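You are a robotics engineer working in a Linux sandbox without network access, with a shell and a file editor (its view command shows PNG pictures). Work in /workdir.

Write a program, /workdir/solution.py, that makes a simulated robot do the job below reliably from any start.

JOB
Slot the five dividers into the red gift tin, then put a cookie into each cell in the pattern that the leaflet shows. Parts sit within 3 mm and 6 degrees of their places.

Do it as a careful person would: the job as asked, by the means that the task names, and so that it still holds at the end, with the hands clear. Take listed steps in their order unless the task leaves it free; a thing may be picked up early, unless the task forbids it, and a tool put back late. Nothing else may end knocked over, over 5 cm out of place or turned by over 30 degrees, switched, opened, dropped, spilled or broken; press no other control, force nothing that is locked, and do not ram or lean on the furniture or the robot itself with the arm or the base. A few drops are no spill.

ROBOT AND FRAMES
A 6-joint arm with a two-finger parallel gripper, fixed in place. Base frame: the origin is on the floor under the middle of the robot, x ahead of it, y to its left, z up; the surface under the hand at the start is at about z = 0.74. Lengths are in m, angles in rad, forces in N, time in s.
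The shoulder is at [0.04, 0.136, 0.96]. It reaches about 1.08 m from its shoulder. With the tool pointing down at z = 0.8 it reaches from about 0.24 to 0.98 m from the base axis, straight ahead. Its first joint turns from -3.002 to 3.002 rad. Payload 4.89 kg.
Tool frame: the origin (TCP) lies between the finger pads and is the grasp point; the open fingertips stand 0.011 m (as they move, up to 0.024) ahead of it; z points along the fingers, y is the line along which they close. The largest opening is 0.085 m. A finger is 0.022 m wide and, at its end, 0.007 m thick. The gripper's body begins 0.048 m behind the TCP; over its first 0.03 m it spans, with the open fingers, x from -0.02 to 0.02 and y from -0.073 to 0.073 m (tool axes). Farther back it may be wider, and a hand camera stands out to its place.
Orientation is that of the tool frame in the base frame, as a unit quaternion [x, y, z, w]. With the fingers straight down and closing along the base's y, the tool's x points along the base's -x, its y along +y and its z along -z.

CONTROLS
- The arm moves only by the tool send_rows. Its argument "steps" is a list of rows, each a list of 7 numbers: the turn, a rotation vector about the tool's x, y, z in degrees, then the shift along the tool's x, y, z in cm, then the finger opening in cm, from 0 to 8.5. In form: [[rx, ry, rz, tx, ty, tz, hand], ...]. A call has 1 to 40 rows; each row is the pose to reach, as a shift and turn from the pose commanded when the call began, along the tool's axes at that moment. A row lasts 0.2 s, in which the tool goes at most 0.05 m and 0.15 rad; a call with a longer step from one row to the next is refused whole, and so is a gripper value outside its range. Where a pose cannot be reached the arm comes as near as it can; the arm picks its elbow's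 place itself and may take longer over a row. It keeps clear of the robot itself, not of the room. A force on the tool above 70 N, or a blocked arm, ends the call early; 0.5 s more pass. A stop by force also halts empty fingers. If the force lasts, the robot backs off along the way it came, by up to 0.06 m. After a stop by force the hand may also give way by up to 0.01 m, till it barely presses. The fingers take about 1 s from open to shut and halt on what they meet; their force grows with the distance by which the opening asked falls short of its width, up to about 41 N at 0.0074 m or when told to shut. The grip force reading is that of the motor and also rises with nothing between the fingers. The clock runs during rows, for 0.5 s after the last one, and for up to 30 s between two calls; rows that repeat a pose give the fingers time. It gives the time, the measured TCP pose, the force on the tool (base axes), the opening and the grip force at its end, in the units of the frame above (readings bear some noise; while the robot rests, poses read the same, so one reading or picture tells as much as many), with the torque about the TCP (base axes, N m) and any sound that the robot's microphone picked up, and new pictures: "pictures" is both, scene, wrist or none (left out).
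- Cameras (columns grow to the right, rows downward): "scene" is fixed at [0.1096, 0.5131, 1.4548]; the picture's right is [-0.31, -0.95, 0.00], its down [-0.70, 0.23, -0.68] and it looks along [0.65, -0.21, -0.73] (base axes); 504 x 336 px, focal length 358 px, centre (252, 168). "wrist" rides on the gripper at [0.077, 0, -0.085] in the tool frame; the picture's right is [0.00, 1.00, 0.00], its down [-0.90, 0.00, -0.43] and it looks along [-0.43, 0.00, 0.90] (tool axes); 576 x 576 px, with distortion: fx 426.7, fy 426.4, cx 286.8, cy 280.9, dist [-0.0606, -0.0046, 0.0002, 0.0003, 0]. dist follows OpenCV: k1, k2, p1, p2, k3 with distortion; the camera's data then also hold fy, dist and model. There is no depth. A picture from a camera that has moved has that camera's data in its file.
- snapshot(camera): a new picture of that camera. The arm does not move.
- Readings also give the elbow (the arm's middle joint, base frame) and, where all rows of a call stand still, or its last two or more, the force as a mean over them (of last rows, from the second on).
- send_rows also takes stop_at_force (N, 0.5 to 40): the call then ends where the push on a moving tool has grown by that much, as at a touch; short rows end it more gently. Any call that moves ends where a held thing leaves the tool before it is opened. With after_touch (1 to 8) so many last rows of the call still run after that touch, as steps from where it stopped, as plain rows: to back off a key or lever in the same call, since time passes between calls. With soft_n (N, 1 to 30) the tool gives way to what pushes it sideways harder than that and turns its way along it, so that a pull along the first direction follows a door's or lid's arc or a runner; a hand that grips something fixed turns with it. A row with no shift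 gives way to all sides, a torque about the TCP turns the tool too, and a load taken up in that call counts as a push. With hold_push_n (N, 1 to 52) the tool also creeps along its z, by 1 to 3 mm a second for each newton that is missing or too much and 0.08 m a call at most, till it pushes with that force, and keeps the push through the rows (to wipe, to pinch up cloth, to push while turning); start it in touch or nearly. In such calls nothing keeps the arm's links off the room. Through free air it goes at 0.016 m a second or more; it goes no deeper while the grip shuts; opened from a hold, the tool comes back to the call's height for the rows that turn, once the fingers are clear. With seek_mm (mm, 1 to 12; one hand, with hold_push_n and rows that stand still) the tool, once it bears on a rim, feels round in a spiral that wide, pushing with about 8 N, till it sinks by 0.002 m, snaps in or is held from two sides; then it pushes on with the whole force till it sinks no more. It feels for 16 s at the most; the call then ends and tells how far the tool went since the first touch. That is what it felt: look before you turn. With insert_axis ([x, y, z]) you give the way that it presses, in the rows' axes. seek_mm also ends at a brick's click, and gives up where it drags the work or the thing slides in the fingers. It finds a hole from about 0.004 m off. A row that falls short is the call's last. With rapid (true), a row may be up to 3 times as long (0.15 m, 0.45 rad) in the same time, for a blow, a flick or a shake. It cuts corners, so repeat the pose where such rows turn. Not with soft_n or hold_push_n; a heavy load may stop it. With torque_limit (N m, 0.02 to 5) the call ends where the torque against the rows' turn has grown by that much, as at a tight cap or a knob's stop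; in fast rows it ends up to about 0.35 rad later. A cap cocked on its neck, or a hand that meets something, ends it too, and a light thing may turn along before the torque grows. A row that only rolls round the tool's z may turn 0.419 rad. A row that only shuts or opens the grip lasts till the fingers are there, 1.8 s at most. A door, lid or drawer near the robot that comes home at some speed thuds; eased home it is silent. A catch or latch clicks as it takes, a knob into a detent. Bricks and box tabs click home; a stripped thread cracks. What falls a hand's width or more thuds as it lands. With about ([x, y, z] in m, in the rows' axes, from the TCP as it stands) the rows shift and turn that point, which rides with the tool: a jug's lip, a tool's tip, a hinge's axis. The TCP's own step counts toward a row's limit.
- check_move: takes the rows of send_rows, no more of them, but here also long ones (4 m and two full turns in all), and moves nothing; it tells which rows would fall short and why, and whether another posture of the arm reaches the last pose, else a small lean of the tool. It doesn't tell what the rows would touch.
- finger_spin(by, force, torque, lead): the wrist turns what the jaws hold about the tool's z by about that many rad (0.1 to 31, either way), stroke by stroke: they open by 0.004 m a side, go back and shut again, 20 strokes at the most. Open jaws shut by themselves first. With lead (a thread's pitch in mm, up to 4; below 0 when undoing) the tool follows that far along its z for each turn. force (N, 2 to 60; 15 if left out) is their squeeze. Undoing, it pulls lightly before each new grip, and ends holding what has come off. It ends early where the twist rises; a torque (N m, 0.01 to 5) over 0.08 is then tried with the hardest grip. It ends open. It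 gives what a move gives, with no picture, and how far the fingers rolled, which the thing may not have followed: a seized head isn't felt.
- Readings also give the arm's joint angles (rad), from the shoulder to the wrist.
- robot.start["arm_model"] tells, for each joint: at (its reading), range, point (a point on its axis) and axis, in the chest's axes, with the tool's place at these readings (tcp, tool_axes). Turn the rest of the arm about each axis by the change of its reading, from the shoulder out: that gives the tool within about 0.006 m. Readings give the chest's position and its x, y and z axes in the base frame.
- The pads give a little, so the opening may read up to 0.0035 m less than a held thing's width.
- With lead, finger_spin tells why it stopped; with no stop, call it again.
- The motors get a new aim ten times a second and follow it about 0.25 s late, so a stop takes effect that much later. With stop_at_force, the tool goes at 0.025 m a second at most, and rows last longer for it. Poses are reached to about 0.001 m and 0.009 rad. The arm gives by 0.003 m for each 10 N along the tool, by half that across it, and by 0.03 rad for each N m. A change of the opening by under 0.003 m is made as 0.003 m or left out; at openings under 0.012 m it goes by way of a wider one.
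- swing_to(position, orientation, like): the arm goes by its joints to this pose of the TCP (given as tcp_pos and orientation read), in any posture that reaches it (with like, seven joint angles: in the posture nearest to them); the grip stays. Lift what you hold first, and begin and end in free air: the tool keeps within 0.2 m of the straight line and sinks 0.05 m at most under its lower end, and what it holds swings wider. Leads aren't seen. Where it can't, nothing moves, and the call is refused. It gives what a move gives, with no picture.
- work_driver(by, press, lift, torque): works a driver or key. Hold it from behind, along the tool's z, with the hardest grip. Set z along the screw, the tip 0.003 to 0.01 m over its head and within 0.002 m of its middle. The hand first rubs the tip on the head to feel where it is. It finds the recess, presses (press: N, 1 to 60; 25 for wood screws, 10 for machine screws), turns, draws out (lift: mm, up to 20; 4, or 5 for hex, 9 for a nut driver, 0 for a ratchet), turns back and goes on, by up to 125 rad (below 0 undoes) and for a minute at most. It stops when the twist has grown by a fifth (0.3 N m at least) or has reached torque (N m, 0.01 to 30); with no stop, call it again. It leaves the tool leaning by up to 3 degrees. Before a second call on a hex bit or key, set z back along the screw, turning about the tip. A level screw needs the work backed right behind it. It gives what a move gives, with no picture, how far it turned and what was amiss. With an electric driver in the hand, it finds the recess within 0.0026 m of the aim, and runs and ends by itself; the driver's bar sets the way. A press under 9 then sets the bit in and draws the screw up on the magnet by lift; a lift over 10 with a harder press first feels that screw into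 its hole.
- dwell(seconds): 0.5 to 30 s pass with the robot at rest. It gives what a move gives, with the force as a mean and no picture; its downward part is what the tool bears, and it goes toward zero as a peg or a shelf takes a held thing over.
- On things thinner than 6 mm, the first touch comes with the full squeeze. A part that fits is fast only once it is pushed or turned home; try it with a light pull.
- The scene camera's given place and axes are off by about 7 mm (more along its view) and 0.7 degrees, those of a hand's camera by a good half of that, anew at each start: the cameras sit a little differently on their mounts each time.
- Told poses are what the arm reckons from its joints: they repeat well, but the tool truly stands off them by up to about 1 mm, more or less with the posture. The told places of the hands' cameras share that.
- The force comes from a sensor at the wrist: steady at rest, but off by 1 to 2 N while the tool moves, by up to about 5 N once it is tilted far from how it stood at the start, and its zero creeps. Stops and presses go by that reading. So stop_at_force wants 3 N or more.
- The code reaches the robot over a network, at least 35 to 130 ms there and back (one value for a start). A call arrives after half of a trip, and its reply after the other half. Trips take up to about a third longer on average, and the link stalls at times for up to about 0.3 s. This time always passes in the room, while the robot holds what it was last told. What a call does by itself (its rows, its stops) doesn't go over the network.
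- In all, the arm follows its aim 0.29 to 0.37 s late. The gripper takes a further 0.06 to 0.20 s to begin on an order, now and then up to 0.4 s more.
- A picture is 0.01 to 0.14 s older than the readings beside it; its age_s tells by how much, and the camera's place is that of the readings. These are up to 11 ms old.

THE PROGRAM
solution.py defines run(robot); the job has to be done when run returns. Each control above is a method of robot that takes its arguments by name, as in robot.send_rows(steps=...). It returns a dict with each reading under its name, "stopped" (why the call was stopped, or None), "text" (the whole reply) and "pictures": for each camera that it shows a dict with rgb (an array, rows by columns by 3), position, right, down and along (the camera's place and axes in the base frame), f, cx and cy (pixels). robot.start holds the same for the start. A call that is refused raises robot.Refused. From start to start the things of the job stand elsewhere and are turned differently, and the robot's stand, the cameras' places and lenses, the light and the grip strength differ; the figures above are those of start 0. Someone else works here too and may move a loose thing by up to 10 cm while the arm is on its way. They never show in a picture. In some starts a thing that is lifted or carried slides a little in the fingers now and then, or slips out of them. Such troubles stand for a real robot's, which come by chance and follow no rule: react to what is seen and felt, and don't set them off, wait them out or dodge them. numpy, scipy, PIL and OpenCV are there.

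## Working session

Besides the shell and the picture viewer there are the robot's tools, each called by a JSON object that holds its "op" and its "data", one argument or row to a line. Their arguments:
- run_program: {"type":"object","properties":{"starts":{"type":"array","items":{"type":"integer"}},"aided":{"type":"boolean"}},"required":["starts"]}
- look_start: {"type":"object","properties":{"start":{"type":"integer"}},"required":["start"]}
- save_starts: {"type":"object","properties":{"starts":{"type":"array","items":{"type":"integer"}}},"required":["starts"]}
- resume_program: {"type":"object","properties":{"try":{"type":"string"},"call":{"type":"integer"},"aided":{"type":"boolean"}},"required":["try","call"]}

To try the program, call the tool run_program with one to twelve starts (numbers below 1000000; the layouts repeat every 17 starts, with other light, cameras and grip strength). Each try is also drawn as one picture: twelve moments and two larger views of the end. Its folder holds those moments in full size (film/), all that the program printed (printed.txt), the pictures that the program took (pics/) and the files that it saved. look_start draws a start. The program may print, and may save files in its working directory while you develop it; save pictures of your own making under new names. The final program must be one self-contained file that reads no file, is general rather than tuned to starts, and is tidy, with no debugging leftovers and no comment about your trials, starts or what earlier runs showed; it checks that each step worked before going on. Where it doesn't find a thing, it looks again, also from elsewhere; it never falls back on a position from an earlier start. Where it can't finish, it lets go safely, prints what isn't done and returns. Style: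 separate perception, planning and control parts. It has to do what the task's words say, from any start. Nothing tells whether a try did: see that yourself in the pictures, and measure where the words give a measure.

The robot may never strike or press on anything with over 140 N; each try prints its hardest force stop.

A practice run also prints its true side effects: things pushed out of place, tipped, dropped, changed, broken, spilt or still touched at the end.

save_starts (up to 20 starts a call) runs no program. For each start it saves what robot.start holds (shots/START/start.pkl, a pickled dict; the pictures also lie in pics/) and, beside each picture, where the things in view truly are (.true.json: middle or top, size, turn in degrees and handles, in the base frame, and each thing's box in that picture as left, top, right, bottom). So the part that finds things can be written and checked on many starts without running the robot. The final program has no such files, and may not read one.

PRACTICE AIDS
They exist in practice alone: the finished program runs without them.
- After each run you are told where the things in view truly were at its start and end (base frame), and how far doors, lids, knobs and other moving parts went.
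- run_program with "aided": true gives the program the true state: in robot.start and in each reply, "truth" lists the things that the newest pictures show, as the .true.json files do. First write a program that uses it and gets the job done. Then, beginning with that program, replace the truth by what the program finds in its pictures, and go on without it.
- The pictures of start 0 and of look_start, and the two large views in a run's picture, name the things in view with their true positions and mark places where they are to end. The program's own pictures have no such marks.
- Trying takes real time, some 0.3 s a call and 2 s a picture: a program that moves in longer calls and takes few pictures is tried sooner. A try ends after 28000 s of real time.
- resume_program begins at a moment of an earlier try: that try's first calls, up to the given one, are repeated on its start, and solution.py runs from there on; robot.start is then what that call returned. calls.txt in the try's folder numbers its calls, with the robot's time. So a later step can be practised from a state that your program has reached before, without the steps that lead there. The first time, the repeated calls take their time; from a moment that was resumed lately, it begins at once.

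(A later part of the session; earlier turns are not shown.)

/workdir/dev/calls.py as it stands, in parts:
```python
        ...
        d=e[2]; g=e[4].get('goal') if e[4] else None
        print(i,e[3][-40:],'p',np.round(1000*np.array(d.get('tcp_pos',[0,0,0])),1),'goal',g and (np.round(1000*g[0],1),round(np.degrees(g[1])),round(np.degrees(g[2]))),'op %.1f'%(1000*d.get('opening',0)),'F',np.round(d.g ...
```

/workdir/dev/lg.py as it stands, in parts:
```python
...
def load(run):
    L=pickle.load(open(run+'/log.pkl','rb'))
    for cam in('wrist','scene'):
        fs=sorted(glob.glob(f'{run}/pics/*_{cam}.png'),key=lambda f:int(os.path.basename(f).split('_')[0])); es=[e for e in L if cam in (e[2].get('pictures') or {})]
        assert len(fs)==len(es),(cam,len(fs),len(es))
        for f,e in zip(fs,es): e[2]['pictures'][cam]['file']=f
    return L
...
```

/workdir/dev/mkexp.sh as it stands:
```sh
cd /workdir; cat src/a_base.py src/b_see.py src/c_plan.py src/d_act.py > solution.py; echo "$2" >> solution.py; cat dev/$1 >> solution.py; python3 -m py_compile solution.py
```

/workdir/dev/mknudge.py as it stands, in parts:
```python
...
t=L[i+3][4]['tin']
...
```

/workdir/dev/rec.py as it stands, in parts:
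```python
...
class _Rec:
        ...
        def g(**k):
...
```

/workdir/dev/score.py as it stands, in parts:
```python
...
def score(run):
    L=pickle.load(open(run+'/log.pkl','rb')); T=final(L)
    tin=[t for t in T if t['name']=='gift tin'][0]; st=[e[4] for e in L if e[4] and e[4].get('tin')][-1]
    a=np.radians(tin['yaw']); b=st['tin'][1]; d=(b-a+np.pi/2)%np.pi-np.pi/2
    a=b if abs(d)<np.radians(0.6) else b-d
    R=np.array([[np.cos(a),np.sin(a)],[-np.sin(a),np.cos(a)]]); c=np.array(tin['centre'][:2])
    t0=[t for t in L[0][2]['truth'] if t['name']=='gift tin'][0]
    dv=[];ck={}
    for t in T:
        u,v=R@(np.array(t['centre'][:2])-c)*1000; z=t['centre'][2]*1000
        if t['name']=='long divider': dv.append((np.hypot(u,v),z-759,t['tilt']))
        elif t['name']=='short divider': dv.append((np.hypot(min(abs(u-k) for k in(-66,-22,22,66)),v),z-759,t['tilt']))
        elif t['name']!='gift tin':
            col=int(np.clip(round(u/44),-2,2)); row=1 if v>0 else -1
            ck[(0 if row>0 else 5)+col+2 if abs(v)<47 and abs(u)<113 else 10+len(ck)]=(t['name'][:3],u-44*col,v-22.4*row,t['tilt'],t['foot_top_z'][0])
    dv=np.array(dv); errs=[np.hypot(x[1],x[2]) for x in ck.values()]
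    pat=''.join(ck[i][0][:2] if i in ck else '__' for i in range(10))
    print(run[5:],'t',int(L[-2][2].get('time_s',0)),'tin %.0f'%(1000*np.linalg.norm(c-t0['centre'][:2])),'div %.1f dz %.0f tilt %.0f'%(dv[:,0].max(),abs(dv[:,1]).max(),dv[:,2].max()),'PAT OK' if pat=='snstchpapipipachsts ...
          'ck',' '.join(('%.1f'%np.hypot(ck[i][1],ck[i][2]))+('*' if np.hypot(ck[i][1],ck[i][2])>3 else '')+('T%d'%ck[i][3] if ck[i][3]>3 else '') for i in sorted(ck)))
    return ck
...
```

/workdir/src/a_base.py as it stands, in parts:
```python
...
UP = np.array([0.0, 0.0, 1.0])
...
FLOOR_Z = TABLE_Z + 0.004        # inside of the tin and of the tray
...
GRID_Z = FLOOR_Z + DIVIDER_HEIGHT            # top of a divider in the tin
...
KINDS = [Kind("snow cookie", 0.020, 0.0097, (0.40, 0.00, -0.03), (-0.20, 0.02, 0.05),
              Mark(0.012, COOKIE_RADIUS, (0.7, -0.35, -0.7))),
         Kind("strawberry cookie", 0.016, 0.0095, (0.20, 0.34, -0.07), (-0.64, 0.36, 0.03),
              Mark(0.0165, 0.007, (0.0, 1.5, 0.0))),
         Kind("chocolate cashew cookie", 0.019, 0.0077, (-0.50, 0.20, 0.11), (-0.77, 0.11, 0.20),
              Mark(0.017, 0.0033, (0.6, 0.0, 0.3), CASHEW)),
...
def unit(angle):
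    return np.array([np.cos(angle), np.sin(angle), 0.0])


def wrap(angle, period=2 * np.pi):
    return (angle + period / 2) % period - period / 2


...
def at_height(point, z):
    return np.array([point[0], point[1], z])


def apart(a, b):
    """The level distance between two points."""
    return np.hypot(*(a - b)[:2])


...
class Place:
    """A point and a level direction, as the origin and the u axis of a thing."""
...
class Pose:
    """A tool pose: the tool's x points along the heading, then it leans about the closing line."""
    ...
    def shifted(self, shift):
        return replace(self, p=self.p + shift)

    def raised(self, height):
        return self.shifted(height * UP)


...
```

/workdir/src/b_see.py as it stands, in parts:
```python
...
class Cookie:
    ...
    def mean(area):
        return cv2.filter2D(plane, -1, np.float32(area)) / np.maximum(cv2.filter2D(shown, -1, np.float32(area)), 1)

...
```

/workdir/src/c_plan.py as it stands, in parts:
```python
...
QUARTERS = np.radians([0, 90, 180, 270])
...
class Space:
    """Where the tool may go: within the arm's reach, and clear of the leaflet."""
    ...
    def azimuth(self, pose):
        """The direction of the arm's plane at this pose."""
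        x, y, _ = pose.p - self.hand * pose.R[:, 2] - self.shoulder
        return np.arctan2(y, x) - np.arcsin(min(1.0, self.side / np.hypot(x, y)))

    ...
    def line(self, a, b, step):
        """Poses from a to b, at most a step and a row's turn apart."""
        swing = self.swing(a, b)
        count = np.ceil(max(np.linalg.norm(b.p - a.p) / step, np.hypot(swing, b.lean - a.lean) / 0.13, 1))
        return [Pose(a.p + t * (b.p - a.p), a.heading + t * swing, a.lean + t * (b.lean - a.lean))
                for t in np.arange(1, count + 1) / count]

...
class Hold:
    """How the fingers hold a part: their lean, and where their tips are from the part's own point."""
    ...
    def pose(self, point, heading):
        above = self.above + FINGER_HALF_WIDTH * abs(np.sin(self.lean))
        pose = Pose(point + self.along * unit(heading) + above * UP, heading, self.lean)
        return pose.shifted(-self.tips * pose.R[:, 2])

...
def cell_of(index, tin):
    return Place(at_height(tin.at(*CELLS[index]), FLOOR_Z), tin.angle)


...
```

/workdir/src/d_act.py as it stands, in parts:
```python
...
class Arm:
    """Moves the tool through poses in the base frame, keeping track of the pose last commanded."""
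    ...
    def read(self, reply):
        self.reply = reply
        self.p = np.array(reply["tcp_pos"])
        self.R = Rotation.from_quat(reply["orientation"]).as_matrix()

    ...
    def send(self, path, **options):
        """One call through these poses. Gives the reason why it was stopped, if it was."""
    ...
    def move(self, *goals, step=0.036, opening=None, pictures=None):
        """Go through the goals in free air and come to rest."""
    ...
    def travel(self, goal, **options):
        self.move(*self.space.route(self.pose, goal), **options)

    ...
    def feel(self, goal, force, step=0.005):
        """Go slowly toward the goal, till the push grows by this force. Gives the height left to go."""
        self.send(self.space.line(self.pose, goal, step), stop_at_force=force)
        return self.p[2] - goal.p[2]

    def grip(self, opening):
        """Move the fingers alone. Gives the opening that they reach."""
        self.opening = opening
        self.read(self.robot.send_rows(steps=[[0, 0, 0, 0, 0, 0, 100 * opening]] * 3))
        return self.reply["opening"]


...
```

View /workdir/v/prof.png

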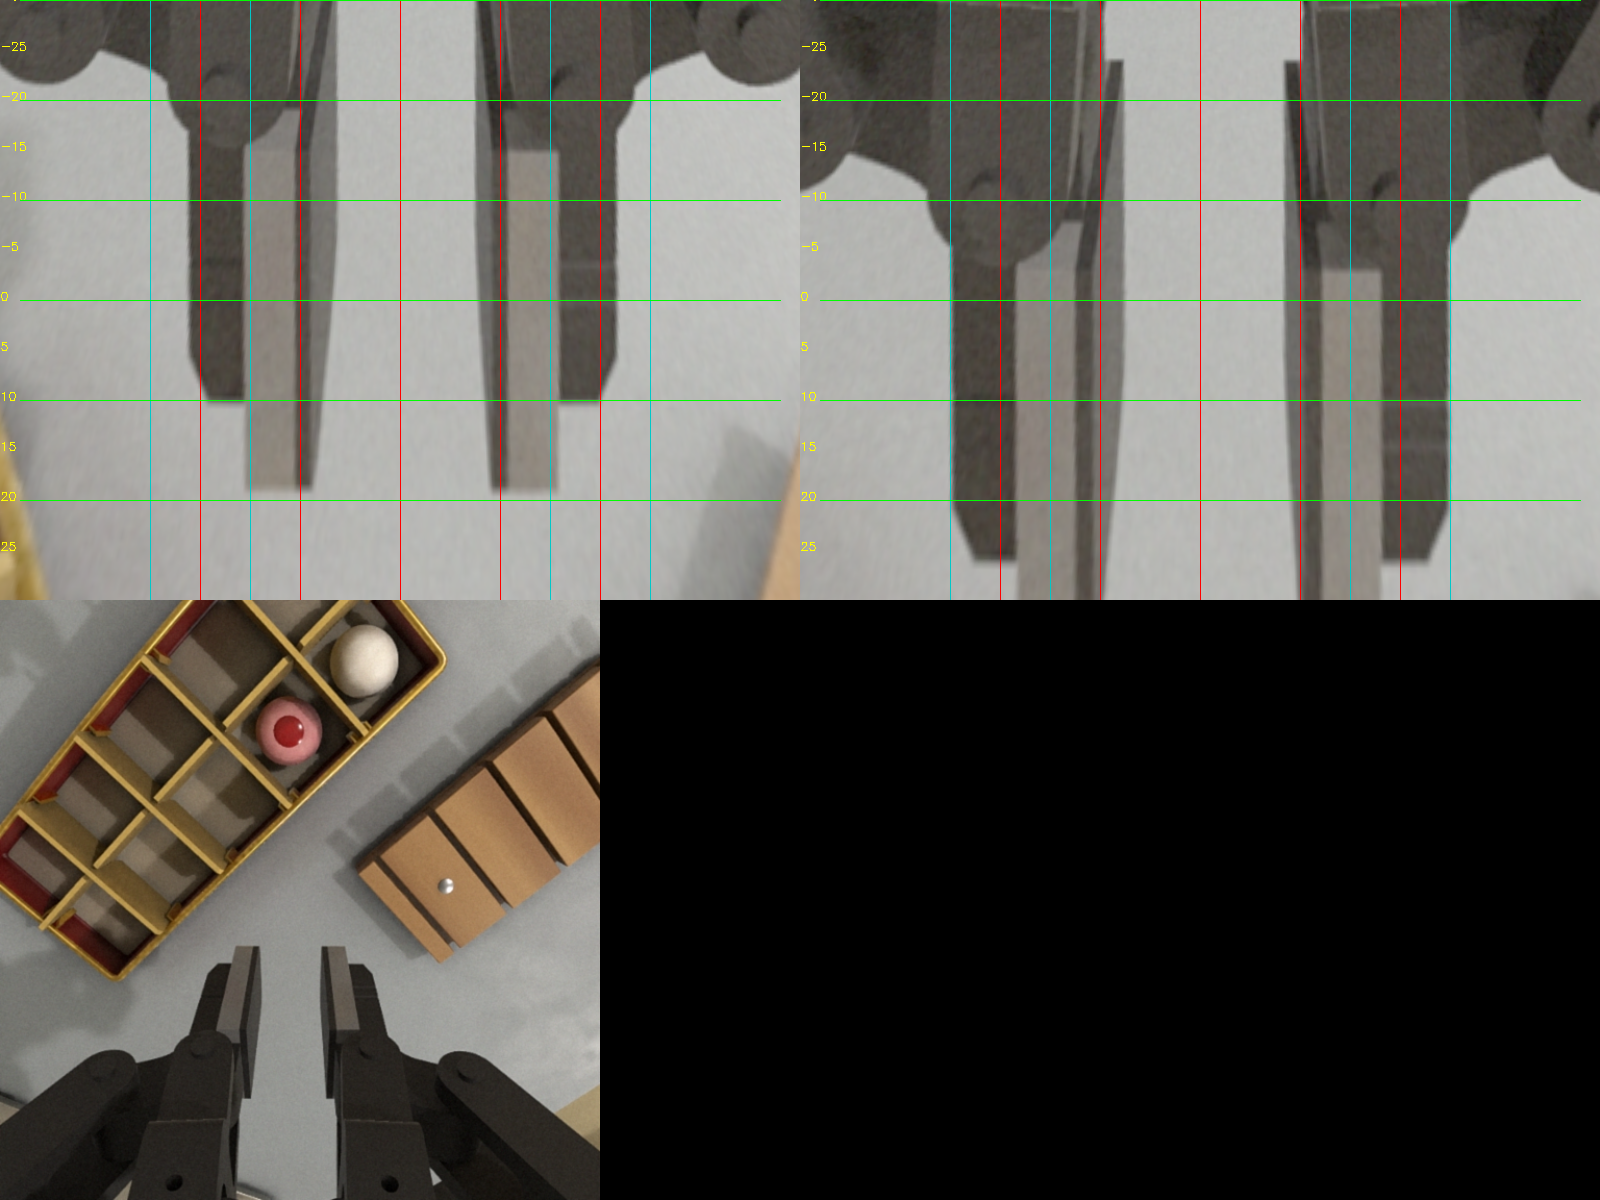

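```bash
cd /workdir && cat > dev/drops.py <<'E'
import sys,glob,pickle,numpy as np
sys.path.insert(0,'/workdir/dev')
from scipy.spatial.transform import Rotation as Rot
rows=[]
for pre in sys.argv[1:]:
  for run in sorted(glob.glob(f'runs/{pre}*')):
    L=pickle.load(open(run+'/log.pkl','rb'))
    for i,e in enumerate(L):
        if e[3].startswith('fill/release'):
            b=L[i-1]; d=b[2]; p=np.array(d['tcp_pos']); R=Rot.from_quat(d['orientation']).as_matrix(); g=b[4]['goal']
            X=np.array([np.cos(g[1]),np.sin(g[1]),0]); Y=np.array([-X[1],X[0],0])
            cs=[t for t in d['truth'] if ('cookie' in t['name'] or 'tart' in t['name']) and 'sheet' not in t['name'] and t['centre'][2]>0.768]
            if not cs: continue
            c=cs[0]; c0=np.array(c['centre'])
            aft=None
            for f in L[i+1:i+4]:
                k=[t for t in f[2].get('truth') or [] if t['name']==c['name'] and np.hypot(*(np.array(t['centre'])-c0)[:2])<0.015]
                if k: aft=k[0]; tt=[t for t in f[2]['truth'] if t['name']=='gift tin']; est=f[4]['tin']; break
            if not aft or not tt: continue
            c1=np.array(aft['centre']); a=est[1]; U=np.array([np.cos(a),np.sin(a),0]); V=np.array([-U[1],U[0],0]); o=np.array(tt[0]['centre'])
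            u,v=(c1-o)@U,(c1-o)@V; cell=o+round(u/0.044)*0.044*U+np.sign(v)*0.0224*V
            rows.append((c['name'][:4],run[5:],round(np.degrees(g[2])),*(1000*np.array([(c0-cell)@X,(c0-cell)@Y,(c1-c0)@X,(c1-c0)@Y,np.hypot(*(c1-cell)[:2])])),c['tilt']))
for k in ('snow','stra','choc','pand','pine'):
    for lean in (0,1):
        r=[x for x in rows if x[0]==k and bool(x[2])==lean]
        if not r: continue
        A=np.array([x[3:8] for x in r]); print(k,'lean' if lean else 'flat',len(r),'held mean',A[:,:2].mean(0).round(1),'sd',A[:,:2].std(0).round(1),'kick mean',A[:,2:4].mean(0).round(1),'sd',A[:,2:4].std(0).round(1),'final',np.sort(A[:,4])[::-1][:6].round(1))
for x in rows:
    if x[7]>2.0: print(x[:3],np.round(x[3:],1))
E
python3 dev/drops.py 024; cat dev/dropstat.py | head -30; cat dev/mknudge.py
```

```text
snow flat 3 held mean [-0.   0.1] sd [0.5 0.6] kick mean [0. 0.] sd [0. 0.] final [0.9 0.8 0.7]
snow lean 5 held mean [-0.6 -0.1] sd [0.5 0.5] kick mean [-0.2 -0.2] sd [0.5 0.7] final [1.6 1.1 0.7 0.7 0.7]
stra flat 3 held mean [-1.3 -0.1] sd [1.1 0.6] kick mean [ 0.1 -0.3] sd [0.1 0.5] final [2.9 1.4 0.8]
stra lean 5 held mean [-0.9 -0.4] sd [0.6 0.6] kick mean [ 0.1 -0.1] sd [0.2 0.7] final [2.  1.8 1.6 0.7 0.6]
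choc flat 6 held mean [-0.2 -0.5] sd [0.3 0.5] kick mean [0. 0.] sd [0. 0.] final [1.2 1.1 0.7 0.5 0.2 0.2]
choc lean 2 held mean [ 0.5 -0.1] sd [0.  0.1] kick mean [0.4 0.3] sd [0.4 0.3] final [1.3 0.5]
pand flat 3 held mean [-0.2 -0.1] sd [0.8 0.3] kick mean [0. 0.] sd [0. 0.] final [1.1 0.9 0.4]
pand lean 5 held mean [0.7 0.6] sd [0.7 0.5] kick mean [-0.1 -0.3] sd [0.5 0.7] final [1.4 1.1 1.1 1.1 0.6]
pine flat 4 held mean [-0.3 -0.3] sd [0.2 0.4] kick mean [ 0.1 -2. ] sd [0.5 0.9] final [3.8 2.8 1.9 1.1]
pine lean 4 held mean [-0.  0.] sd [0.3 0.6] kick mean [ 0.2 -2.7] sd [0.6 1. ] final [3.8 2.9 2.6 1.7]
('pine', '024_start11', 0) [-0.5 -0.   0.4 -2.8  2.8  0. ]
('pine', '024_start14', -9) [-0.5  1.   0.8 -3.9  2.9  1. ]
('pine', '024_start14', 0) [-0.4 -0.8  0.6 -2.9  3.8  0. ]
('stra', '024_start14', -5) [-1.4 -1.5  0.   0.   2.   0. ]
('pine', '024_start16', -20) [ 0.5 -0.3 -0.8 -3.5  3.8  0. ]
('stra', '024_start8', 0) [-2.8 -0.7  0.   0.   2.9  1. ]
('pine', '024_start8', -14) [-0.1 -0.4  0.6 -2.1  2.6  0. ]
import sys,glob,pickle,collections,numpy as np
D=collections.defaultdict(list)
for p in sys.argv[1:]:
    for f in sorted(glob.glob(f'runs/{p}*/drop.pkl')):
        for r in pickle.load(open(f,'rb')): D[(r[0][:4],)+r[1]].append(r[2:])
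for k in sorted(D):
    a=np.array(D[k]); print(k,'w %.1f f %.0f |'%(1000*a[:,0].mean(),a[:,1].mean()),' '.join('%.0f,%.0f%s'%(x[2],x[3],'t%d/%d'%(x[4],x[5]) if max(x[4],x[5])>2 else '') for x in a),'| rms %.1f'%np.sqrt((a[:,2:4]**2).sum(1).mean()))
import sys,pickle,subprocess,numpy as np
run,rest=sys.argv[1],sys.argv[2]
L=pickle.load(open(f'runs/{run}/log.pkl','rb')); i=[i for i,e in enumerate(L) if e[3].startswith('fill')][0]
m={k:(np.array(v).tolist() if not isinstance(v,str) else v) for k,v in L[0][2]['arm_model'].items()}
t=L[i+3][4]['tin']
subprocess.run(['sh','dev/mkexp.sh','exp_nudge.py',f"MODEL={m!r};TIN={(t[0].tolist(),float(t[1]))!r};{rest}"]); print(i-1)
```

```bash
cd /workdir && python3 dev/dropstat.py 021; echo; python3 dev/dropstat.py 022; cat dev/exp_drop.py; python3 - <<'E'
import pickle
for r in ('020_start2','019_start0'):
    L=pickle.load(open(f'/workdir/runs/{r}/log.pkl','rb')); print([e[3] for e in L][-22:])
E
```

```text
('pine', -20, 1, 36, 'plain') w 29.3 f 5 | -0,5 -0,-5 -1,-4 -0,-2 0,4 -3,7 -0,3 -0,-7 | rms 5.1
('pine', -14, 3, 31, 'plain') w 29.4 f 6 | -0,-6 -0,6 0,3 1,1 0,-4 0,1t3/0 -2,1 1,-8 | rms 4.6
('pine', -14, 3, 36, 'plain') w 29.5 f 7 | 2,1 -0,3 -1,-4 -0,-4 -0,-6 -2,-8 -0,7 -1,2 | rms 5.2
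('pine', -14, 3, 36, 'ramp') w 29.4 f 6 | 0,-4 -1,6 -1,-7 -0,-1 -1,-6 -2,6 -1,-7 0,0 | rms 5.2
('pine', -14, 3, 48, 'plain') w 29.5 f 6 | -2,-6 -1,-4 1,-4 0,0 -1,5 -0,-6 -2,-6 0,-4 | rms 4.9
('pine', -14, 6, 36, 'plain') w 29.2 f 6 | -0,2 0,0 0,6 0,-5 0,5 1,7 0,6 5,-2 | rms 5.3
('pine', 0, 3, 31, 'plain') w 29.3 f 5 | -1,1 1,-0 0,0 -0,-1 0,0 0,0 0,1 0,0 | rms 0.7
('pine', 0, 3, 36, 'plain') w 29.6 f 7 | 0,0 -1,-1 -0,-2 0,0 1,1 0,0 -1,-3 1,2 | rms 1.7
('pine', 0, 3, 48, 'plain') w 29.1 f 5 | 0,0 0,0 0,0 -1,3 0,0 0,0 2,-3 0,0 | rms 1.7
('pine', 0, 7, 36, 'plain') w 29.5 f 6 | 0,0 -1,-1 0,0 0,0 0,0 0,0 -0,-6 0,0 | rms 2.1
('snow', -20, 1, 36, 'plain') w 29.5 f 7 | -0,4 -0,-2 -0,-1 0,-1 0,0 | rms 2.0
('snow', -14, 3, 31, 'plain') w 29.4 f 7 | 0,0 0,0 0,-1 -0,1 -0,4 | rms 1.8
('snow', -14, 3, 36, 'plain') w 29.5 f 6 | -0,3 0,-1 0,1 -1,-2 0,0 0,1 0,0 | rms 1.6
('snow', -14, 3, 36, 'ramp') w 29.2 f 7 | -1,0 1,1 0,2 -1,-1 -0,-1 | rms 1.4
('snow', -14, 3, 48, 'plain') w 29.6 f 7 | -0,1 0,0 -0,-1 1,3 0,0 | rms 1.7
('snow', -14, 6, 36, 'plain') w 29.2 f 6 | -0,1 -1,0 1,5 4,0 4,0 | rms 3.4
('snow', 0, 3, 31, 'plain') w 29.5 f 5 | 0,0 -1,0 0,0 1,-1 0,0 | rms 0.6
('snow', 0, 3, 36, 'plain') w 29.3 f 6 | 0,0 0,0 0,0 0,0 0,0 0,0 -1,1 | rms 0.4
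('snow', 0, 3, 48, 'plain') w 29.2 f 7 | 0,-1 0,0 -1,-1 0,0 0,0 | rms 0.8
('snow', 0, 7, 36, 'plain') w 29.4 f 7 | 0,0 -0,-1 0,0 0,0 0,0 1,1 -1,0 | rms 0.8

('pine', -14, -14, 3, -5, 36, 'plain') w 29.2 f 5 | -1,4 0,4 -0,-1 0,-3 0,-3 0,-3 -1,6 0,0 0,-2 0,0 -0,2 0,0t48/48 -0,6 -2,1 -0,-3 0,0t126/126 | rms 3.1
('pine', -14, -14, 3, 0, 36, 'up') w 29.2 f 5 | 0,-6 1,-6 -2,-7 -1,-6 -1,5 -1,-1 -1,-8 -1,-5 -1,-6 0,-1 -1,-4 0,0t51/51 -1,-7 -1,-3 -2,7 0,0t127/127 | rms 5.3
('pine', -14, -14, 3, 5, 36, 'plain') w 29.4 f 6 | -1,-2 -4,-2 1,-6 0,-2 -1,5 -2,-5 0,0 -1,7 -1,7 -1,-1 0,-1 0,0t81/81 0,0 0,-7 0,5 9,27t156/73 | rms 8.4
('pine', -14, -14, 8, 0, 36, 'plain') w 27.7 f 2 | 0,1 0,0 2,-2 0,-1 6,0 0,0 -0,-1 -0,-1 0,0 2,1 -6,-28t49/65 0,0 0,0 1,-2 0,0t122/122 | rms 7.6
('pine', -14, 0, 3, 0, 36, 'plain') w 29.5 f 6 | 5,0t14/0 7,-1t14/0 4,-1t14/0 5,-1t14/0 4,1t14/0 5,-0t14/0 5,1t14/0 6,2t14/0 5,-2t14/0 6,4t14/0 5,-2t14/0 3,-4t14/0 5,2t14/0 6,-1t14/0 6,1t14/0 4,-2t14/1 | rms 5.4
('pine', -9, -9, 3, 0, 36, 'plain') w 29.4 f 6 | -0,-4 0,0 -1,3 0,-6 0,0 0,0 0,-3 0,2 1,-2 1,-1 0,-1 -10,27t2/108 0,-2 0,-1 -0,-5 6,1t162/157 | rms 7.9
('pine', -5, -5, 3, 0, 36, 'plain') w 29.2 f 5 | -0,-1 0,-3 0,0 1,-2 1,3 -1,2 0,2 0,0 2,2 -1,2 -0,-1 0,0 -0,-1 1,-1 0,0 -2,19t136/162 | rms 5.1
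('pine', 0, -14, 3, 0, 36, 'plain') w 29.3 f 5 | -6,-4t14/0 -5,4t14/0 -5,-6t14/0 -4,2t14/0 -5,-3t14/0 -5,-3t14/0 -5,3t14/0 -5,4t14/0 -5,-3t14/0 -5,-4t14/0 -5,-7t15/0 -4,2t14/0 -5,-3t14/0 -5,-2t14/0 -5,-3t14/0 -4,-1t14/0 | rms 6.2
('pine', 0, 0, 3, 0, 30, 'plain') w 29.1 f 5 | -0,-1 -1,-1 0,0 0,0 0,1 0,0 1,-0 0,0 -1,1 1,0 0,0 -0,4t50/42 0,0 0,0 0,0 0,0t67/67 | rms 1.1
('pine', 0, 0, 10, 0, 30, 'plain') w 28.7 f 4 | -0,2 0,-1 0,-2 -0,-1 0,0 0,0 -1,-2 0,0 -1,0 0,0 0,0 0,-1 0,0 0,0 0,0t104/104 | rms 1.2
('pine', 14, 14, 3, 0, 36, 'plain') w 29.4 f 6 | 2,0 -1,-2 2,2 2,-1 0,-4 -0,-6 1,5 1,7 -0,6 0,0 1,-2 0,0 1,-8 1,6 1,7 12,35t2/135 | rms 10.3

def run(robot):
    import pickle
    sp=Space(robot.start); arm=Arm(robot,sp); T0=robot.start['truth']; out=[]
    homes=[(t['name'],np.array(t['centre'])) for t in T0 if any(n in t['name'] for n in NAMES)]*REP
    def true(name,p):
        return min([t for t in arm.reply['truth'] if t['name']==name],key=lambda t:apart(np.array(t['centre']),p))
    rng=np.random.default_rng(int(1e6*robot.start['tcp_pos'][0]))
    arm.opening=0.042
    try:
      for name,home in homes:
        for var in VARS:
          try:
            lean,lean2,above,along,free,mode=var
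            c=at_height(true(name,home)['centre'],FLOOR_Z); hold=Hold(np.radians(lean),along/1000,above/1000,0.022)
            h=sp.azimuth(Pose(c,0))+np.pi+rng.uniform(-.4,.4)
            take=hold.pose(c,h)
            if apart(arm.p,c)>0.03: arm.travel(take.raised(0.03),opening=0.042)
            else: arm.move(take.raised(0.03),opening=0.042)
            arm.move(take,step=0.008); w=arm.grip(0.027); f=arm.reply['finger_force']
            put=Hold(np.radians(lean2),along/1000,above/1000,0.022).pose(at_height(home,GRID_Z+0.002-above/1000),h)
            arm.move(take.raised(0.01),put,step=0.01); a=true(name,home)
            if mode=='plain': arm.grip(free/1000)
            elif mode=='up':
                arm.opening=free/1000; arm.move(put.raised(0.03),step=0.006)
            elif mode=='regrip': arm.grip(0.030); arm.grip(free/1000)
            b=true(name,home); d=(np.array(b['centre'])-a['centre'])*1000
            out.append((name,var,w,f,d@unit(h),d@unit(h+np.pi/2),a['tilt'],b['tilt'],b['centre'][2]))
          except Setback as s: print(name,var,'lost')
    finally: pickle.dump(out,open('drop.pkl','wb'))
['fill/travel/move', 'fill/feel', 'fill/take/grip', 'fill/move', 'fill/approach_tin/sight_tin/look/travel/move', 'fill/approach_tin/travel/move', 'fill/approach_tin/move', 'fill/release/grip', 'fill/look/travel/move', 'fill/sight_cookie/look/travel/move', 'fill/travel/move', 'fill/feel', 'fill/take/grip', 'fill/move', 'fill/approach_tin/sight_tin/look/travel/move', 'fill/approach_tin/travel/move', 'fill/approach_tin/move', 'fill/release/grip', 'fill/look/travel/move', 'withdraw/let_go/move', 'withdraw/travel/move', '']
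['fill/sight_cookie/look/travel/move', 'fill/travel/move', 'fill/feel', 'fill/take/grip', 'fill/move', 'fill/approach_tin/sight_tin/look/travel/move', 'fill/approach_tin/travel/move', 'fill/approach_tin/move', 'fill/release/grip', 'fill/look/travel/move', 'fill/sight_cookie/look/travel/move', 'fill/travel/move', 'fill/feel', 'fill/take/grip', 'fill/move', 'fill/approach_tin/sight_tin/look/travel/move', 'fill/approach_tin/travel/move', 'fill/approach_tin/move', 'fill/release/grip', 'fill/look/travel/move', 'withdraw/let_go/move', 'withdraw/travel/move']
```

```bash
cd /workdir && cat > /tmp/held.py <<'E'
import sys,glob,pickle,numpy as np
from scipy.spatial.transform import Rotation as Rot
for run in sorted(glob.glob('runs/024*')):
    L=pickle.load(open(run+'/log.pkl','rb')); out=[]
    for i,e in enumerate(L):
        if e[3].endswith('grip_cookie/feel'):
            g=e[4]['goal']; X=np.array([np.cos(g[1]),np.sin(g[1]),0]); Y=np.array([-X[1],X[0],0])
            n,est=min(e[4]['cookies'],key=lambda c:np.hypot(*(c[1]-g[0])[:2]))
            if not any(k in n for k in sys.argv[1:]): continue
            s=f'{run[5:]} {n[:4]} lean {np.degrees(g[2]):.0f} '
            for j in range(i,i+7):
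                d=L[j][2]; T=[t for t in d['truth'] if t['name']==n]
                if not T or 'release' in L[j][3]: break
                p=np.array(d['tcp_pos']); t=min(T,key=lambda t:np.linalg.norm(np.array(t['centre'])-p)); c=np.array(t['centre']); gg=L[j][4]['goal'] or g
                if j==i: s+='true-est %.1f,%.1f |'%(1000*(c-est)@X,1000*(c-est)@Y)
                R=Rot.from_quat(d['orientation']).as_matrix(); r=1000*R.T@(c-p); s+=' %.1f,%.1f,%.1f t%d;'%(*r,t['tilt'])
            print(s)
E
python3 /tmp/held.py straw pand
```

```text
024_start11 stra lean 0 true-est 0.3,-0.4 | -0.0,0.8,16.8 t0; -0.7,0.1,16.9 t0; -0.2,0.0,16.8 t0; -0.5,0.1,17.0 t0; -0.4,-0.6,17.3 t0; -0.8,-0.4,16.8 t0;
024_start11 pand lean -20 true-est -0.3,0.2 | 3.3,-0.3,19.8 t0; 3.2,-0.2,19.8 t0; 3.1,-0.3,19.4 t0; 3.4,-0.2,19.3 t0; 3.0,-0.8,19.8 t0; 3.7,-0.2,19.2 t0;
024_start11 pand lean -14 true-est -0.5,0.8 | 2.9,-1.4,19.1 t0; 2.8,0.1,19.2 t1; 2.9,0.0,18.5 t1; 3.1,0.3,18.9 t1; 3.1,-0.5,18.6 t1; 3.3,-0.5,18.6 t1;
024_start11 stra lean -5 true-est -0.0,-0.4 | 3.6,0.1,18.1 t0; 3.6,0.1,18.0 t0; 3.5,-0.0,17.9 t0; 3.2,-0.1,17.2 t0; 3.2,0.2,18.0 t0; 3.2,0.1,17.6 t0;
024_start14 stra lean 0 true-est -0.3,-1.1 | 0.2,0.9,17.0 t0; 0.1,0.9,16.8 t0; -0.2,0.8,16.9 t0; -0.4,0.1,16.6 t0; -0.6,0.0,16.9 t0; -0.8,0.3,16.7 t0;
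024_start14 pand lean -5 true-est 0.0,-1.5 | 3.5,2.2,18.3 t0; 3.3,1.2,18.3 t0; 3.4,1.0,18.1 t0; 3.4,0.8,18.0 t0; 3.5,0.8,18.2 t0; 4.1,0.5,18.2 t0;
024_start14 pand lean 0 true-est 0.9,0.1 | 1.1,-0.0,16.9 t0; 1.0,-0.1,17.1 t0; 1.0,0.2,17.7 t0; 0.8,0.4,17.4 t0; 0.5,0.4,17.5 t0; 0.4,0.5,17.4 t0;
024_start14 stra lean -5 true-est -0.7,-1.2 | 2.3,1.0,18.0 t0; 2.3,1.1,17.8 t0; 2.5,1.2,17.7 t0; 2.4,0.8,17.7 t0; 1.8,0.8,18.0 t0; 2.0,0.9,18.1 t0;
024_start16 stra lean -5 true-est -0.6,0.9 | 2.6,-0.6,17.9 t0; 2.6,-0.6,17.9 t0; 2.5,-0.5,18.0 t0; 2.0,-0.6,17.8 t1; 3.0,-0.5,17.5 t1; 2.0,-0.6,18.4 t1;
024_start16 pand lean 0 true-est 0.5,1.0 | 0.8,-0.9,17.2 t0; 0.8,-0.9,17.2 t0; 0.9,-0.9,17.3 t0; 0.8,-0.4,17.7 t0; 0.5,0.1,16.9 t0; 1.4,-0.7,17.4 t1;
024_start16 pand lean -14 true-est 0.4,1.3 | 3.7,-1.3,19.2 t0; 3.7,-1.3,19.2 t0; 3.2,-0.6,19.8 t0; 4.1,-0.4,19.0 t0; 4.2,-0.9,19.5 t0; 4.4,-0.8,19.7 t0;
024_start16 stra lean -9 true-est -0.3,-0.2 | 3.2,0.2,19.0 t0; 2.5,-0.6,19.0 t0; 2.4,-0.5,18.9 t0; 2.8,-0.6,18.9 t0; 3.0,-1.2,19.0 t0; 2.9,-1.1,18.5 t0;
024_start8 stra lean 0 true-est -1.1,-0.7 | -1.8,0.6,16.9 t0; -2.6,-0.1,17.0 t0; -2.6,-0.1,17.1 t0; -2.5,-0.7,16.9 t1; -2.7,-0.8,17.1 t1; -2.3,-0.6,16.6 t1;
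024_start8 pand lean 0 true-est -0.2,0.3 | 0.1,-0.5,16.9 t0; 0.1,-0.5,17.0 t0; 0.0,-0.2,16.8 t0; -0.0,-0.8,16.4 t0; -0.4,-0.2,16.4 t0; -0.3,-0.2,17.3 t0;
024_start8 pand lean -14 true-est -0.5,0.3 | 3.6,-0.9,18.8 t0; 3.6,0.5,18.9 t0; 3.4,-0.2,18.5 t0; 3.9,-0.3,19.0 t1; 3.5,-0.8,18.8 t1; 3.5,-0.8,18.9 t1;
024_start8 stra lean -5 true-est -0.4,-0.4 | 3.8,-0.1,17.9 t0; 3.8,-0.1,17.9 t0; 3.8,-0.0,18.3 t0; 3.7,-0.6,17.4 t0; 3.4,0.4,17.9 t0; 3.2,0.0,18.1 t0;
```

```bash
cd /workdir && cat dev/mkexp.sh && cat > dev/exp_nudge.py <<'E'

def run(robot):
    sp=Space(dict(robot.start,arm_model={k:np.array(v) for k,v in MODEL.items()}))
    arm=Arm(robot,sp); tin=Place(np.array(TIN[0]),TIN[1])
    arm.move(Pose(at_height(arm.p,0.95)-0.15*at_height(arm.p,0),arm.pose.heading),opening=0.042,pictures='both')
    def true(name,p):
        return min([t for t in arm.reply['truth'] if t['name']==name],key=lambda t:apart(np.array(t['centre']),p))
    T0=np.array(true('gift tin',tin.p)['centre'])
    def cell(idx): return cell_of(idx,tin).p+at_height(np.array(true('gift tin',tin.p)['centre'])-T0,0)
    def where(kind,idx):
        m=cell(idx); return at_height(true(kind.name,m)['centre'],FLOOR_Z)-m
    def heading(way,mid):
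        h0=sp.azimuth(Pose(mid,0))+np.pi+0.3; return h0+wrap(np.arctan2(way[1],way[0])+np.pi/2-h0,np.pi)
    def straddle(kind,idx,way,ask,lean,press):
        mid=cell(idx); op=0.005+ask+0.0005; h=heading(way,mid)
        H=Hold(np.radians(lean),0.005*np.tan(np.radians(lean)),0,0.0235); top=H.pose(mid-(0.0195+op/2)*way+kind.height*UP,h)
        arm.move(arm.pose.raised(max(0,0.815-arm.p[2])),replace(top,p=at_height(top.p,0.815)),opening=op); f0=np.array(arm.reply['wrist_force'])
        arm.move(top.raised(GRID_Z+0.003-FLOOR_Z-kind.height))
        arm.feel(top.raised(0.002),4,step=0.003); arm.feel(top.raised(-0.012),3,step=0.001); z=arm.p[2]-top.p[2]; f1=np.array(arm.reply['wrist_force'])-f0
        s=arm.pose.raised(-press/1000); st=arm.send([s]+sp.line(s,s.shifted(ask*way),0.001),stop_at_force=8); f2=np.array(arm.reply['wrist_force'])-f0
        return z,f1,f2,st
    def drag(kind,idx,way,ask,lean,press,turned,hold):
        mid=cell(idx); h=heading(way,mid)+turned; H=Hold(np.radians(lean),0.0,0,0.024)
        p=where(kind,idx)-0.001*way; top=H.pose(mid+np.clip(p@way,-.005,.005)*way+(p-(p@way)*way)+kind.height*UP,h)
        arm.move(arm.pose.raised(max(0,0.815-arm.p[2])),replace(top,p=at_height(top.p,0.815)),opening=0.0); f0=np.array(arm.reply['wrist_force'])
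        arm.move(top.raised(0.003),step=0.01); arm.feel(top.raised(-0.012),3,step=0.001); z=arm.p[2]-top.p[2]
        s=arm.pose.raised(-press/1000)
        if hold:
            rows=[s]*3+sp.line(s,s.shifted(ask*way),0.001); f1=np.zeros(3); st=arm.send(rows,hold_push_n=hold)
        else:
            arm.send([s,s],stop_at_force=8); f1=np.array(arm.reply['wrist_force'])-f0
            st=arm.send(sp.line(s,s.shifted(ask*way),0.001),stop_at_force=8)
        return z,f1,np.array(arm.reply['wrist_force'])-f0,st
    rng=np.random.default_rng(SEED)
    for name,idx in JOBS:
        kind=[k for k in KINDS if name in k.name][0]; name=kind.name
        arm.move(Pose(at_height(arm.p,0.95)-0.15*at_height(arm.p,0),arm.pose.heading),opening=0.042,pictures='both')
        c=at_height(true(name,np.zeros(3))['centre'],FLOOR_Z); hold=Hold(0,0,0.003,0.022); mid=cell(idx)
        h0=sp.azimuth(Pose(mid,0))+np.pi; h=h0+wrap(tin.angle-h0,np.pi/2)
        take=hold.pose(c,h); arm.travel(take.raised(0.03),opening=0.042,pictures='wrist')
        take=hold.pose(at_height(true(name,c)['centre'],FLOOR_Z),h); arm.move(take.raised(0.03)); arm.feel(take,5); arm.grip(0.027)
        put=hold.pose(at_height(mid,GRID_Z-0.001),h); arm.travel(put.raised(0.012)); arm.move(put,step=0.006,pictures='wrist'); arm.grip(0.036)
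        arm.move(arm.pose.raised(0.02))
        for var in VARS*REP:
            axes=[unit(tin.angle+q) for q in QUARTERS]
            way=min(axes,key=lambda a:where(kind,idx)@a)
            if -where(kind,idx)@way<0.0028:
                out=axes[rng.integers(4)]; ask=rng.uniform(0.004,0.0065)-where(kind,idx)@out; p=where(kind,idx)
                straddle(kind,idx,out,ask,0,0); arm.move(arm.pose.raised(0.03),step=0.01); print('   out ask %.1f got %.1f'%(1000*ask,1000*(where(kind,idx)-p)@out))
                way=min(axes,key=lambda a:where(kind,idx)@a)
            p=where(kind,idx); ask=max(-p@way,0.002); t0=cell(idx)
            z,f1,f2,st=(straddle if var[0]=='s' else drag)(kind,idx,way,ask,*var[1:]); tilt=true(name,mid)['tilt']
            arm.move(arm.pose.raised(0.03),step=0.01); d=1000*(where(kind,idx)-p)
            print(name[:4],var,'ask %.1f got %.1f side %.1f | z %.1f'%(1000*ask,d@way,np.cross(way,d)[2],z*1000),'S' if st else '-',f1.round(1),f2.round(1),'tilt',tilt,true(name,mid)['tilt'],'tin %.0f'%(1000*apart(t0,cell(idx))))
E
python3 dev/mknudge.py 020_start2 "SEED=1;REP=2;JOBS=[('pine',1),('pandan',8)];VARS=[('s',0,0),('s',0,0.6),('s',-14,0.3),('d',0,0.7,0,0),('d',0,1.2,0,0),('d',0,1.0,1.57,0),('d',0,0,0,3)]"
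```

```text
cd /workdir; cat src/a_base.py src/b_see.py src/c_plan.py src/d_act.py > solution.py; echo "$2" >> solution.py; cat dev/$1 >> solution.py; python3 -m py_compile solution.py
68
```

{"op": "resume_program", "data": {
  "try": "020_start2",
  "call": 68,
  "aided": true
}}

```text
start 2: the program ran to its end; ended at 824 s after 345 calls; force stops 0; side effects: none; picture: runs/025_start2/film.png
truly, at the start (base frame, m): gift tin middle [0.734, 0.407, 0.752], turned -130.0 degrees; long divider middle [1.005, 0.181, 0.761], turned 45.0 degrees; short divider middle [0.909, 0.277, 0.761], turned 45.0 degrees; short divider middle [0.933, 0.253, 0.761], turned 45.0 degrees; short divider middle [0.957, 0.229, 0.761], turned 45.0 degrees; short divider middle [0.981, 0.205, 0.761], turned 45.0 degrees; pineapple tart middle [0.587, 0.576, 0.755], turned -115.0 degrees; pineapple tart middle [0.627, 0.532, 0.755], turned -146.0 degrees; pandan cookie middle [0.667, 0.647, 0.752], turned 51.0 degrees; pandan cookie middle [0.709, 0.602, 0.752], turned 6.0 degrees; chocolate cashew cookie middle [0.508, 0.504, 0.754], turned 104.0 degrees; chocolate cashew cookie middle [0.549, 0.46, 0.754], turned -162.0 degrees; strawberry cookie middle [0.627, 0.611, 0.752], turned 76.0 degrees; strawberry cookie middle [0.669, 0.567, 0.752], turned -129.0 degrees; snow cookie middle [0.548, 0.541, 0.754], turned 121.0 degrees; snow cookie middle [0.587, 0.493, 0.754], turned -11.0 degrees
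truly, at the end (base frame, m): gift tin middle [0.735, 0.407, 0.752], turned -129.0 degrees; long divider middle [0.735, 0.407, 0.759], turned 51.0 degrees; short divider middle [0.693, 0.357, 0.759], turned 141.0 degrees; short divider middle [0.721, 0.391, 0.759], turned 141.0 degrees; short divider middle [0.749, 0.424, 0.759], turned 141.0 degrees; short divider middle [0.777, 0.459, 0.759], turned 141.0 degrees; pineapple tart middle [0.587, 0.576, 0.755], turned -115.0 degrees; pineapple tart middle [0.691, 0.389, 0.755], turned -147.0 degrees; pandan cookie middle [0.78, 0.427, 0.752], turned 50.0 degrees; pandan cookie middle [0.709, 0.602, 0.752], turned 6.0 degrees; chocolate cashew cookie middle [0.508, 0.504, 0.754], turned 104.0 degrees; chocolate cashew cookie middle [0.549, 0.46, 0.754], turned -162.0 degrees; strawberry cookie middle [0.627, 0.611, 0.752], turned 76.0 degrees; strawberry cookie middle [0.669, 0.567, 0.752], turned -129.0 degrees; snow cookie middle [0.548, 0.541, 0.754], turned 121.0 degrees; snow cookie middle [0.587, 0.493, 0.754], turned -11.0 degrees
 6.4 side 0.1 | z -2.1 - [ 1.  -0.5  0.9] [ 2.4 -1.7  2.3] tilt 0 0 tin 0
   out ask 4.5 got 4.9
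pine ('s', -14, 0.3) ask 5.1 got 5.0 side 0.2 | z -4.5 - [ 0.5 -0.1  0.7] [-0.3  1.2  2.6] tilt 0 0 tin 0
   out ask 3.7 got 2.2
pine ('d', 0, 0.7, 0, 0) ask 2.9 got 2.2 side 0.5 | z -0.9 - [-0.3  0.2  3.3] [0.7 1.3 2.8] tilt 1 0 tin 0
   out ask 4.9 got 5.0
pine ('d', 0, 1.2, 0, 0) ask 5.1 got 3.5 side -1.0 | z -0.5 - [-0.9 -0.4  3.2] [-1.7  1.2  3.2] tilt 0 0 tin 1
   out ask 6.3 got 6.4
pine ('d', 0, 1.0, 1.57, 0) ask 4.7 got 5.0 side 0.2 | z -0.8 - [-0.2 -0.1  3.3] [ 0.4 -0.8  3.6] tilt 0 0 tin 0
   out ask 6.6 got 5.0
pine ('d', 0, 0, 0, 3) ask 4.3 got 3.6 side 0.4 | z -1.0 - [0. 0. 0.] [1.  1.2 2.5] tilt 0 0 tin 0
   out ask 5.2 got 4.2
pand ('s', 0, 0) ask 4.3 got 2.8 side -0.3 | z -0.3 - [0.2 0.7 1.4] [0.4 0.5 0.6] tilt 0 0 tin 0
   out ask 6.2 got 6.5
pand ('s', 0, 0.6) ask 6.8 got 7.2 side 0.7 | z 0.1 - [-0.5  0.9  0.8] [-1.4  1.3  2.8] tilt 0 0 tin 0
   out ask 6.5 got 7.8
pand ('s', -14, 0.3) ask 7.1 got 6.4 side 0.1 | z -1.0 - [-0.4 -0.4  1.1] [-1.  -1.9  4.9] tilt 0 0 tin 0
   out ask 5.1 got 6.5
pand ('d', 0, 0.7, 0, 0) ask 6.8 got 7.2 side 0.7 | z -0.4 - [-0.2  0.1  3.1] [ 1.2 -0.9  3.5] tilt 0 0 tin 0
   out ask 4.8 got 4.2
pand ('d', 0, 1.2, 0, 0) ask 3.9 got 3.6 side 0.4 | z -0.2 - [-0.2 -0.3  3.1] [ 1.2 -0.9  3.3] tilt 0 0 tin 0
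   out ask 6.7 got 7.2
pand ('d', 0, 1.0, 1.57, 0) ask 6.9 got 7.8 side -0.0 | z -0.3 - [-0.5  0.7  2.6] [-1.2  1.3  3.3] tilt 0 0 tin 0
   out ask 5.2 got 5.8
pand ('d', 0, 0, 0, 3) ask 4.9 got 5.0 side 0.2 | z -0.3 - [0. 0. 0.] [-1.4  0.5  2.8] tilt 0 0 tin 0
   out ask 3.4 got 2.8
pand ('s', 0, 0) ask 4.9 got 2.8 side -0.3 | z -0.4 - [ 0.  -0.4  0.9] [-0.3 -0.4  0.8] tilt 0 0 tin 0
   out ask 5.7 got 6.4
pand ('s', 0, 0.6) ask 6.3 got 5.6 side -0.5 | z 0.0 - [0.1 0.8 0.8] [-1.3  1.4  2.8] tilt 0 0 tin 0
   out ask 6.9 got 7.8
pand ('s', -14, 0.3) ask 7.2 got 7.2 side 0.7 | z -0.7 - [0.6 0.  1. ] [ 0.9 -0.7  0. ] tilt 0 0 tin 0
pand ('d', 0, 0.7, 0, 0) ask 3.5 got 3.0 side 1.1 | z -0.2 - [0.  0.1 2.7] [-1.2 -1.1  4. ] tilt 0 0 tin 0
   out ask 4.2 got 4.4
pand ('d', 0, 1.2, 0, 0) ask 5.5 got 5.8 side 0.9 | z -0.3 - [0.3 0.5 3.4] [-1.   1.7  3.8] tilt 0 0 tin 0
   out ask 5.9 got 6.4
pand ('d', 0, 1.0, 1.57, 0) ask 5.7 got 6.4 side 0.1 | z -0.2 - [-0.3  0.6  3.3] [1.2 1.2 3.2] tilt 0 0 tin 0
   out ask 5.9 got 5.0
pand ('d', 0, 0, 0, 3) ask 4.7 got 4.2 side -0.4 | z -0.4 - [0. 0. 0.] [-1.6  0.7  4. ] tilt 0 0 tin 0
```

```bash
cd /workdir && head -22 runs/025_start2/printed.txt | grep -v out; python3 - <<'E'
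s=open('dev/exp_nudge.py').read()
a=s.index("    def heading("); b=s.index("    rng=np.random")
s=s[:a]+'''    def drag(kind,idx,goal,lean,press,turned):
        mid=cell(idx); h0=sp.azimuth(Pose(mid,0))+np.pi+0.3; h=h0+wrap(tin.angle-h0,np.pi/2)+turned; H=Hold(np.radians(lean),0.004*np.sign(lean),0,0.024)
        p=where(kind,idx); top=H.pose(mid+0.8*p+kind.height*UP,h)
        arm.move(arm.pose.raised(max(0,0.815-arm.p[2])),replace(top,p=at_height(top.p,0.815)),opening=0.0); f0=np.array(arm.reply['wrist_force'])
        arm.feel(top.raised(-0.008),3,step=0.002); z=arm.p[2]-top.p[2]
        s=arm.pose.raised(-press/1000)
        st=arm.send([s,s]+sp.line(s,s.shifted(goal-p),0.001),stop_at_force=8); f=np.array(arm.reply['wrist_force'])-f0; tilt=true(kind.name,mid)['tilt']
        arm.move(arm.pose.raised(0.03),step=0.01); e=1000*(where(kind,idx)-goal); u=(goal-p)/np.linalg.norm(goal-p)
        print(kind.name[:4],lean,press,'ask %.1f,%.1f err %.1f side %.1f z %.1f'%(1000*(goal-p)@unit(h),1000*(goal-p)@unit(h+np.pi/2),e@u,np.cross(u,e)[2],z*1000),'S' if st else '-','f %.0f'%f[2],'t',tilt,true(kind.name,mid)['tilt'],'tin %.0f'%(1000*apart(mid,cell(idx))))
'''+s[b:]
a=s.index("        for var in VARS*REP:")
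s=s[:a]+'''        for var in VARS*REP:
            if np.linalg.norm(where(kind,idx))<0.0028: drag(kind,idx,rng.uniform(0.0035,0.006)*unit(rng.uniform(0,7)),*var)
            drag(kind,idx,np.zeros(3),*var)
'''
open('dev/exp_nudge.py','w').write(s)
E
python3 dev/mknudge.py 020_start2 "SEED=2;REP=1;JOBS=[('pine',1),('snow',8),('choc',2),('straw',6),('pand',0)];VARS=[(0,1,0),(0,1,1.57),(-9,1,0),(-14,1,0),(-20,1,0)]"
```

```text
pine ('s', 0, 0) ask 6.7 got 6.4 side 0.1 | z -1.6 - [0.2 0.8 0.2] [-1.2  0.8 -0.4] tilt 0 0 tin 0
pine ('s', 0, 0.6) ask 5.0 got 5.0 side 0.2 | z -2.3 - [ 0.2 -0.4  1.3] [-1.  -1.1  3.3] tilt 0 0 tin 0
pine ('s', -14, 0.3) ask 4.7 got 5.0 side 0.2 | z -5.4 - [-0.4 -0.5  0.2] [ 0.2 -1.3  0.9] tilt 0 0 tin 0
pine ('d', 0, 0.7, 0, 0) ask 4.1 got 2.8 side -0.3 | z -0.9 - [0.3 0.3 3.6] [ 1.3 -0.8  3.5] tilt 0 0 tin 0
pine ('d', 0, 1.2, 0, 0) ask 5.1 got 4.9 side -1.2 | z -0.8 - [0.1 0.2 2.6] [-1.3  1.   2.5] tilt 0 0 tin 0
pine ('d', 0, 1.0, 1.57, 0) ask 5.4 got 5.0 side 0.2 | z -0.8 - [ 0.4 -0.2  2.9] [ 1.5 -0.6  1.5] tilt 0 0 tin 0
pine ('d', 0, 0, 0, 3) ask 4.9 got 4.9 side -1.2 | z -0.8 - [0. 0. 0.] [1.  0.7 2.7] tilt 0 0 tin 0
pine ('s', 0, 0) ask 4.9 got 5.0 side 0.2 | z -2.0 - [0.6 0.1 1.2] [ 1.   0.7 -0.1] tilt 0 0 tin 0
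pine ('s', 0, 0.6) ask 6.1 got 6.4 side 0.1 | z -2.1 - [ 1.  -0.5  0.9] [ 2.4 -1.7  2.3] tilt 0 0 tin 0
pine ('s', -14, 0.3) ask 5.1 got 5.0 side 0.2 | z -4.5 - [ 0.5 -0.1  0.7] [-0.3  1.2  2.6] tilt 0 0 tin 0
pine ('d', 0, 0.7, 0, 0) ask 2.9 got 2.2 side 0.5 | z -0.9 - [-0.3  0.2  3.3] [0.7 1.3 2.8] tilt 1 0 tin 0
68
```

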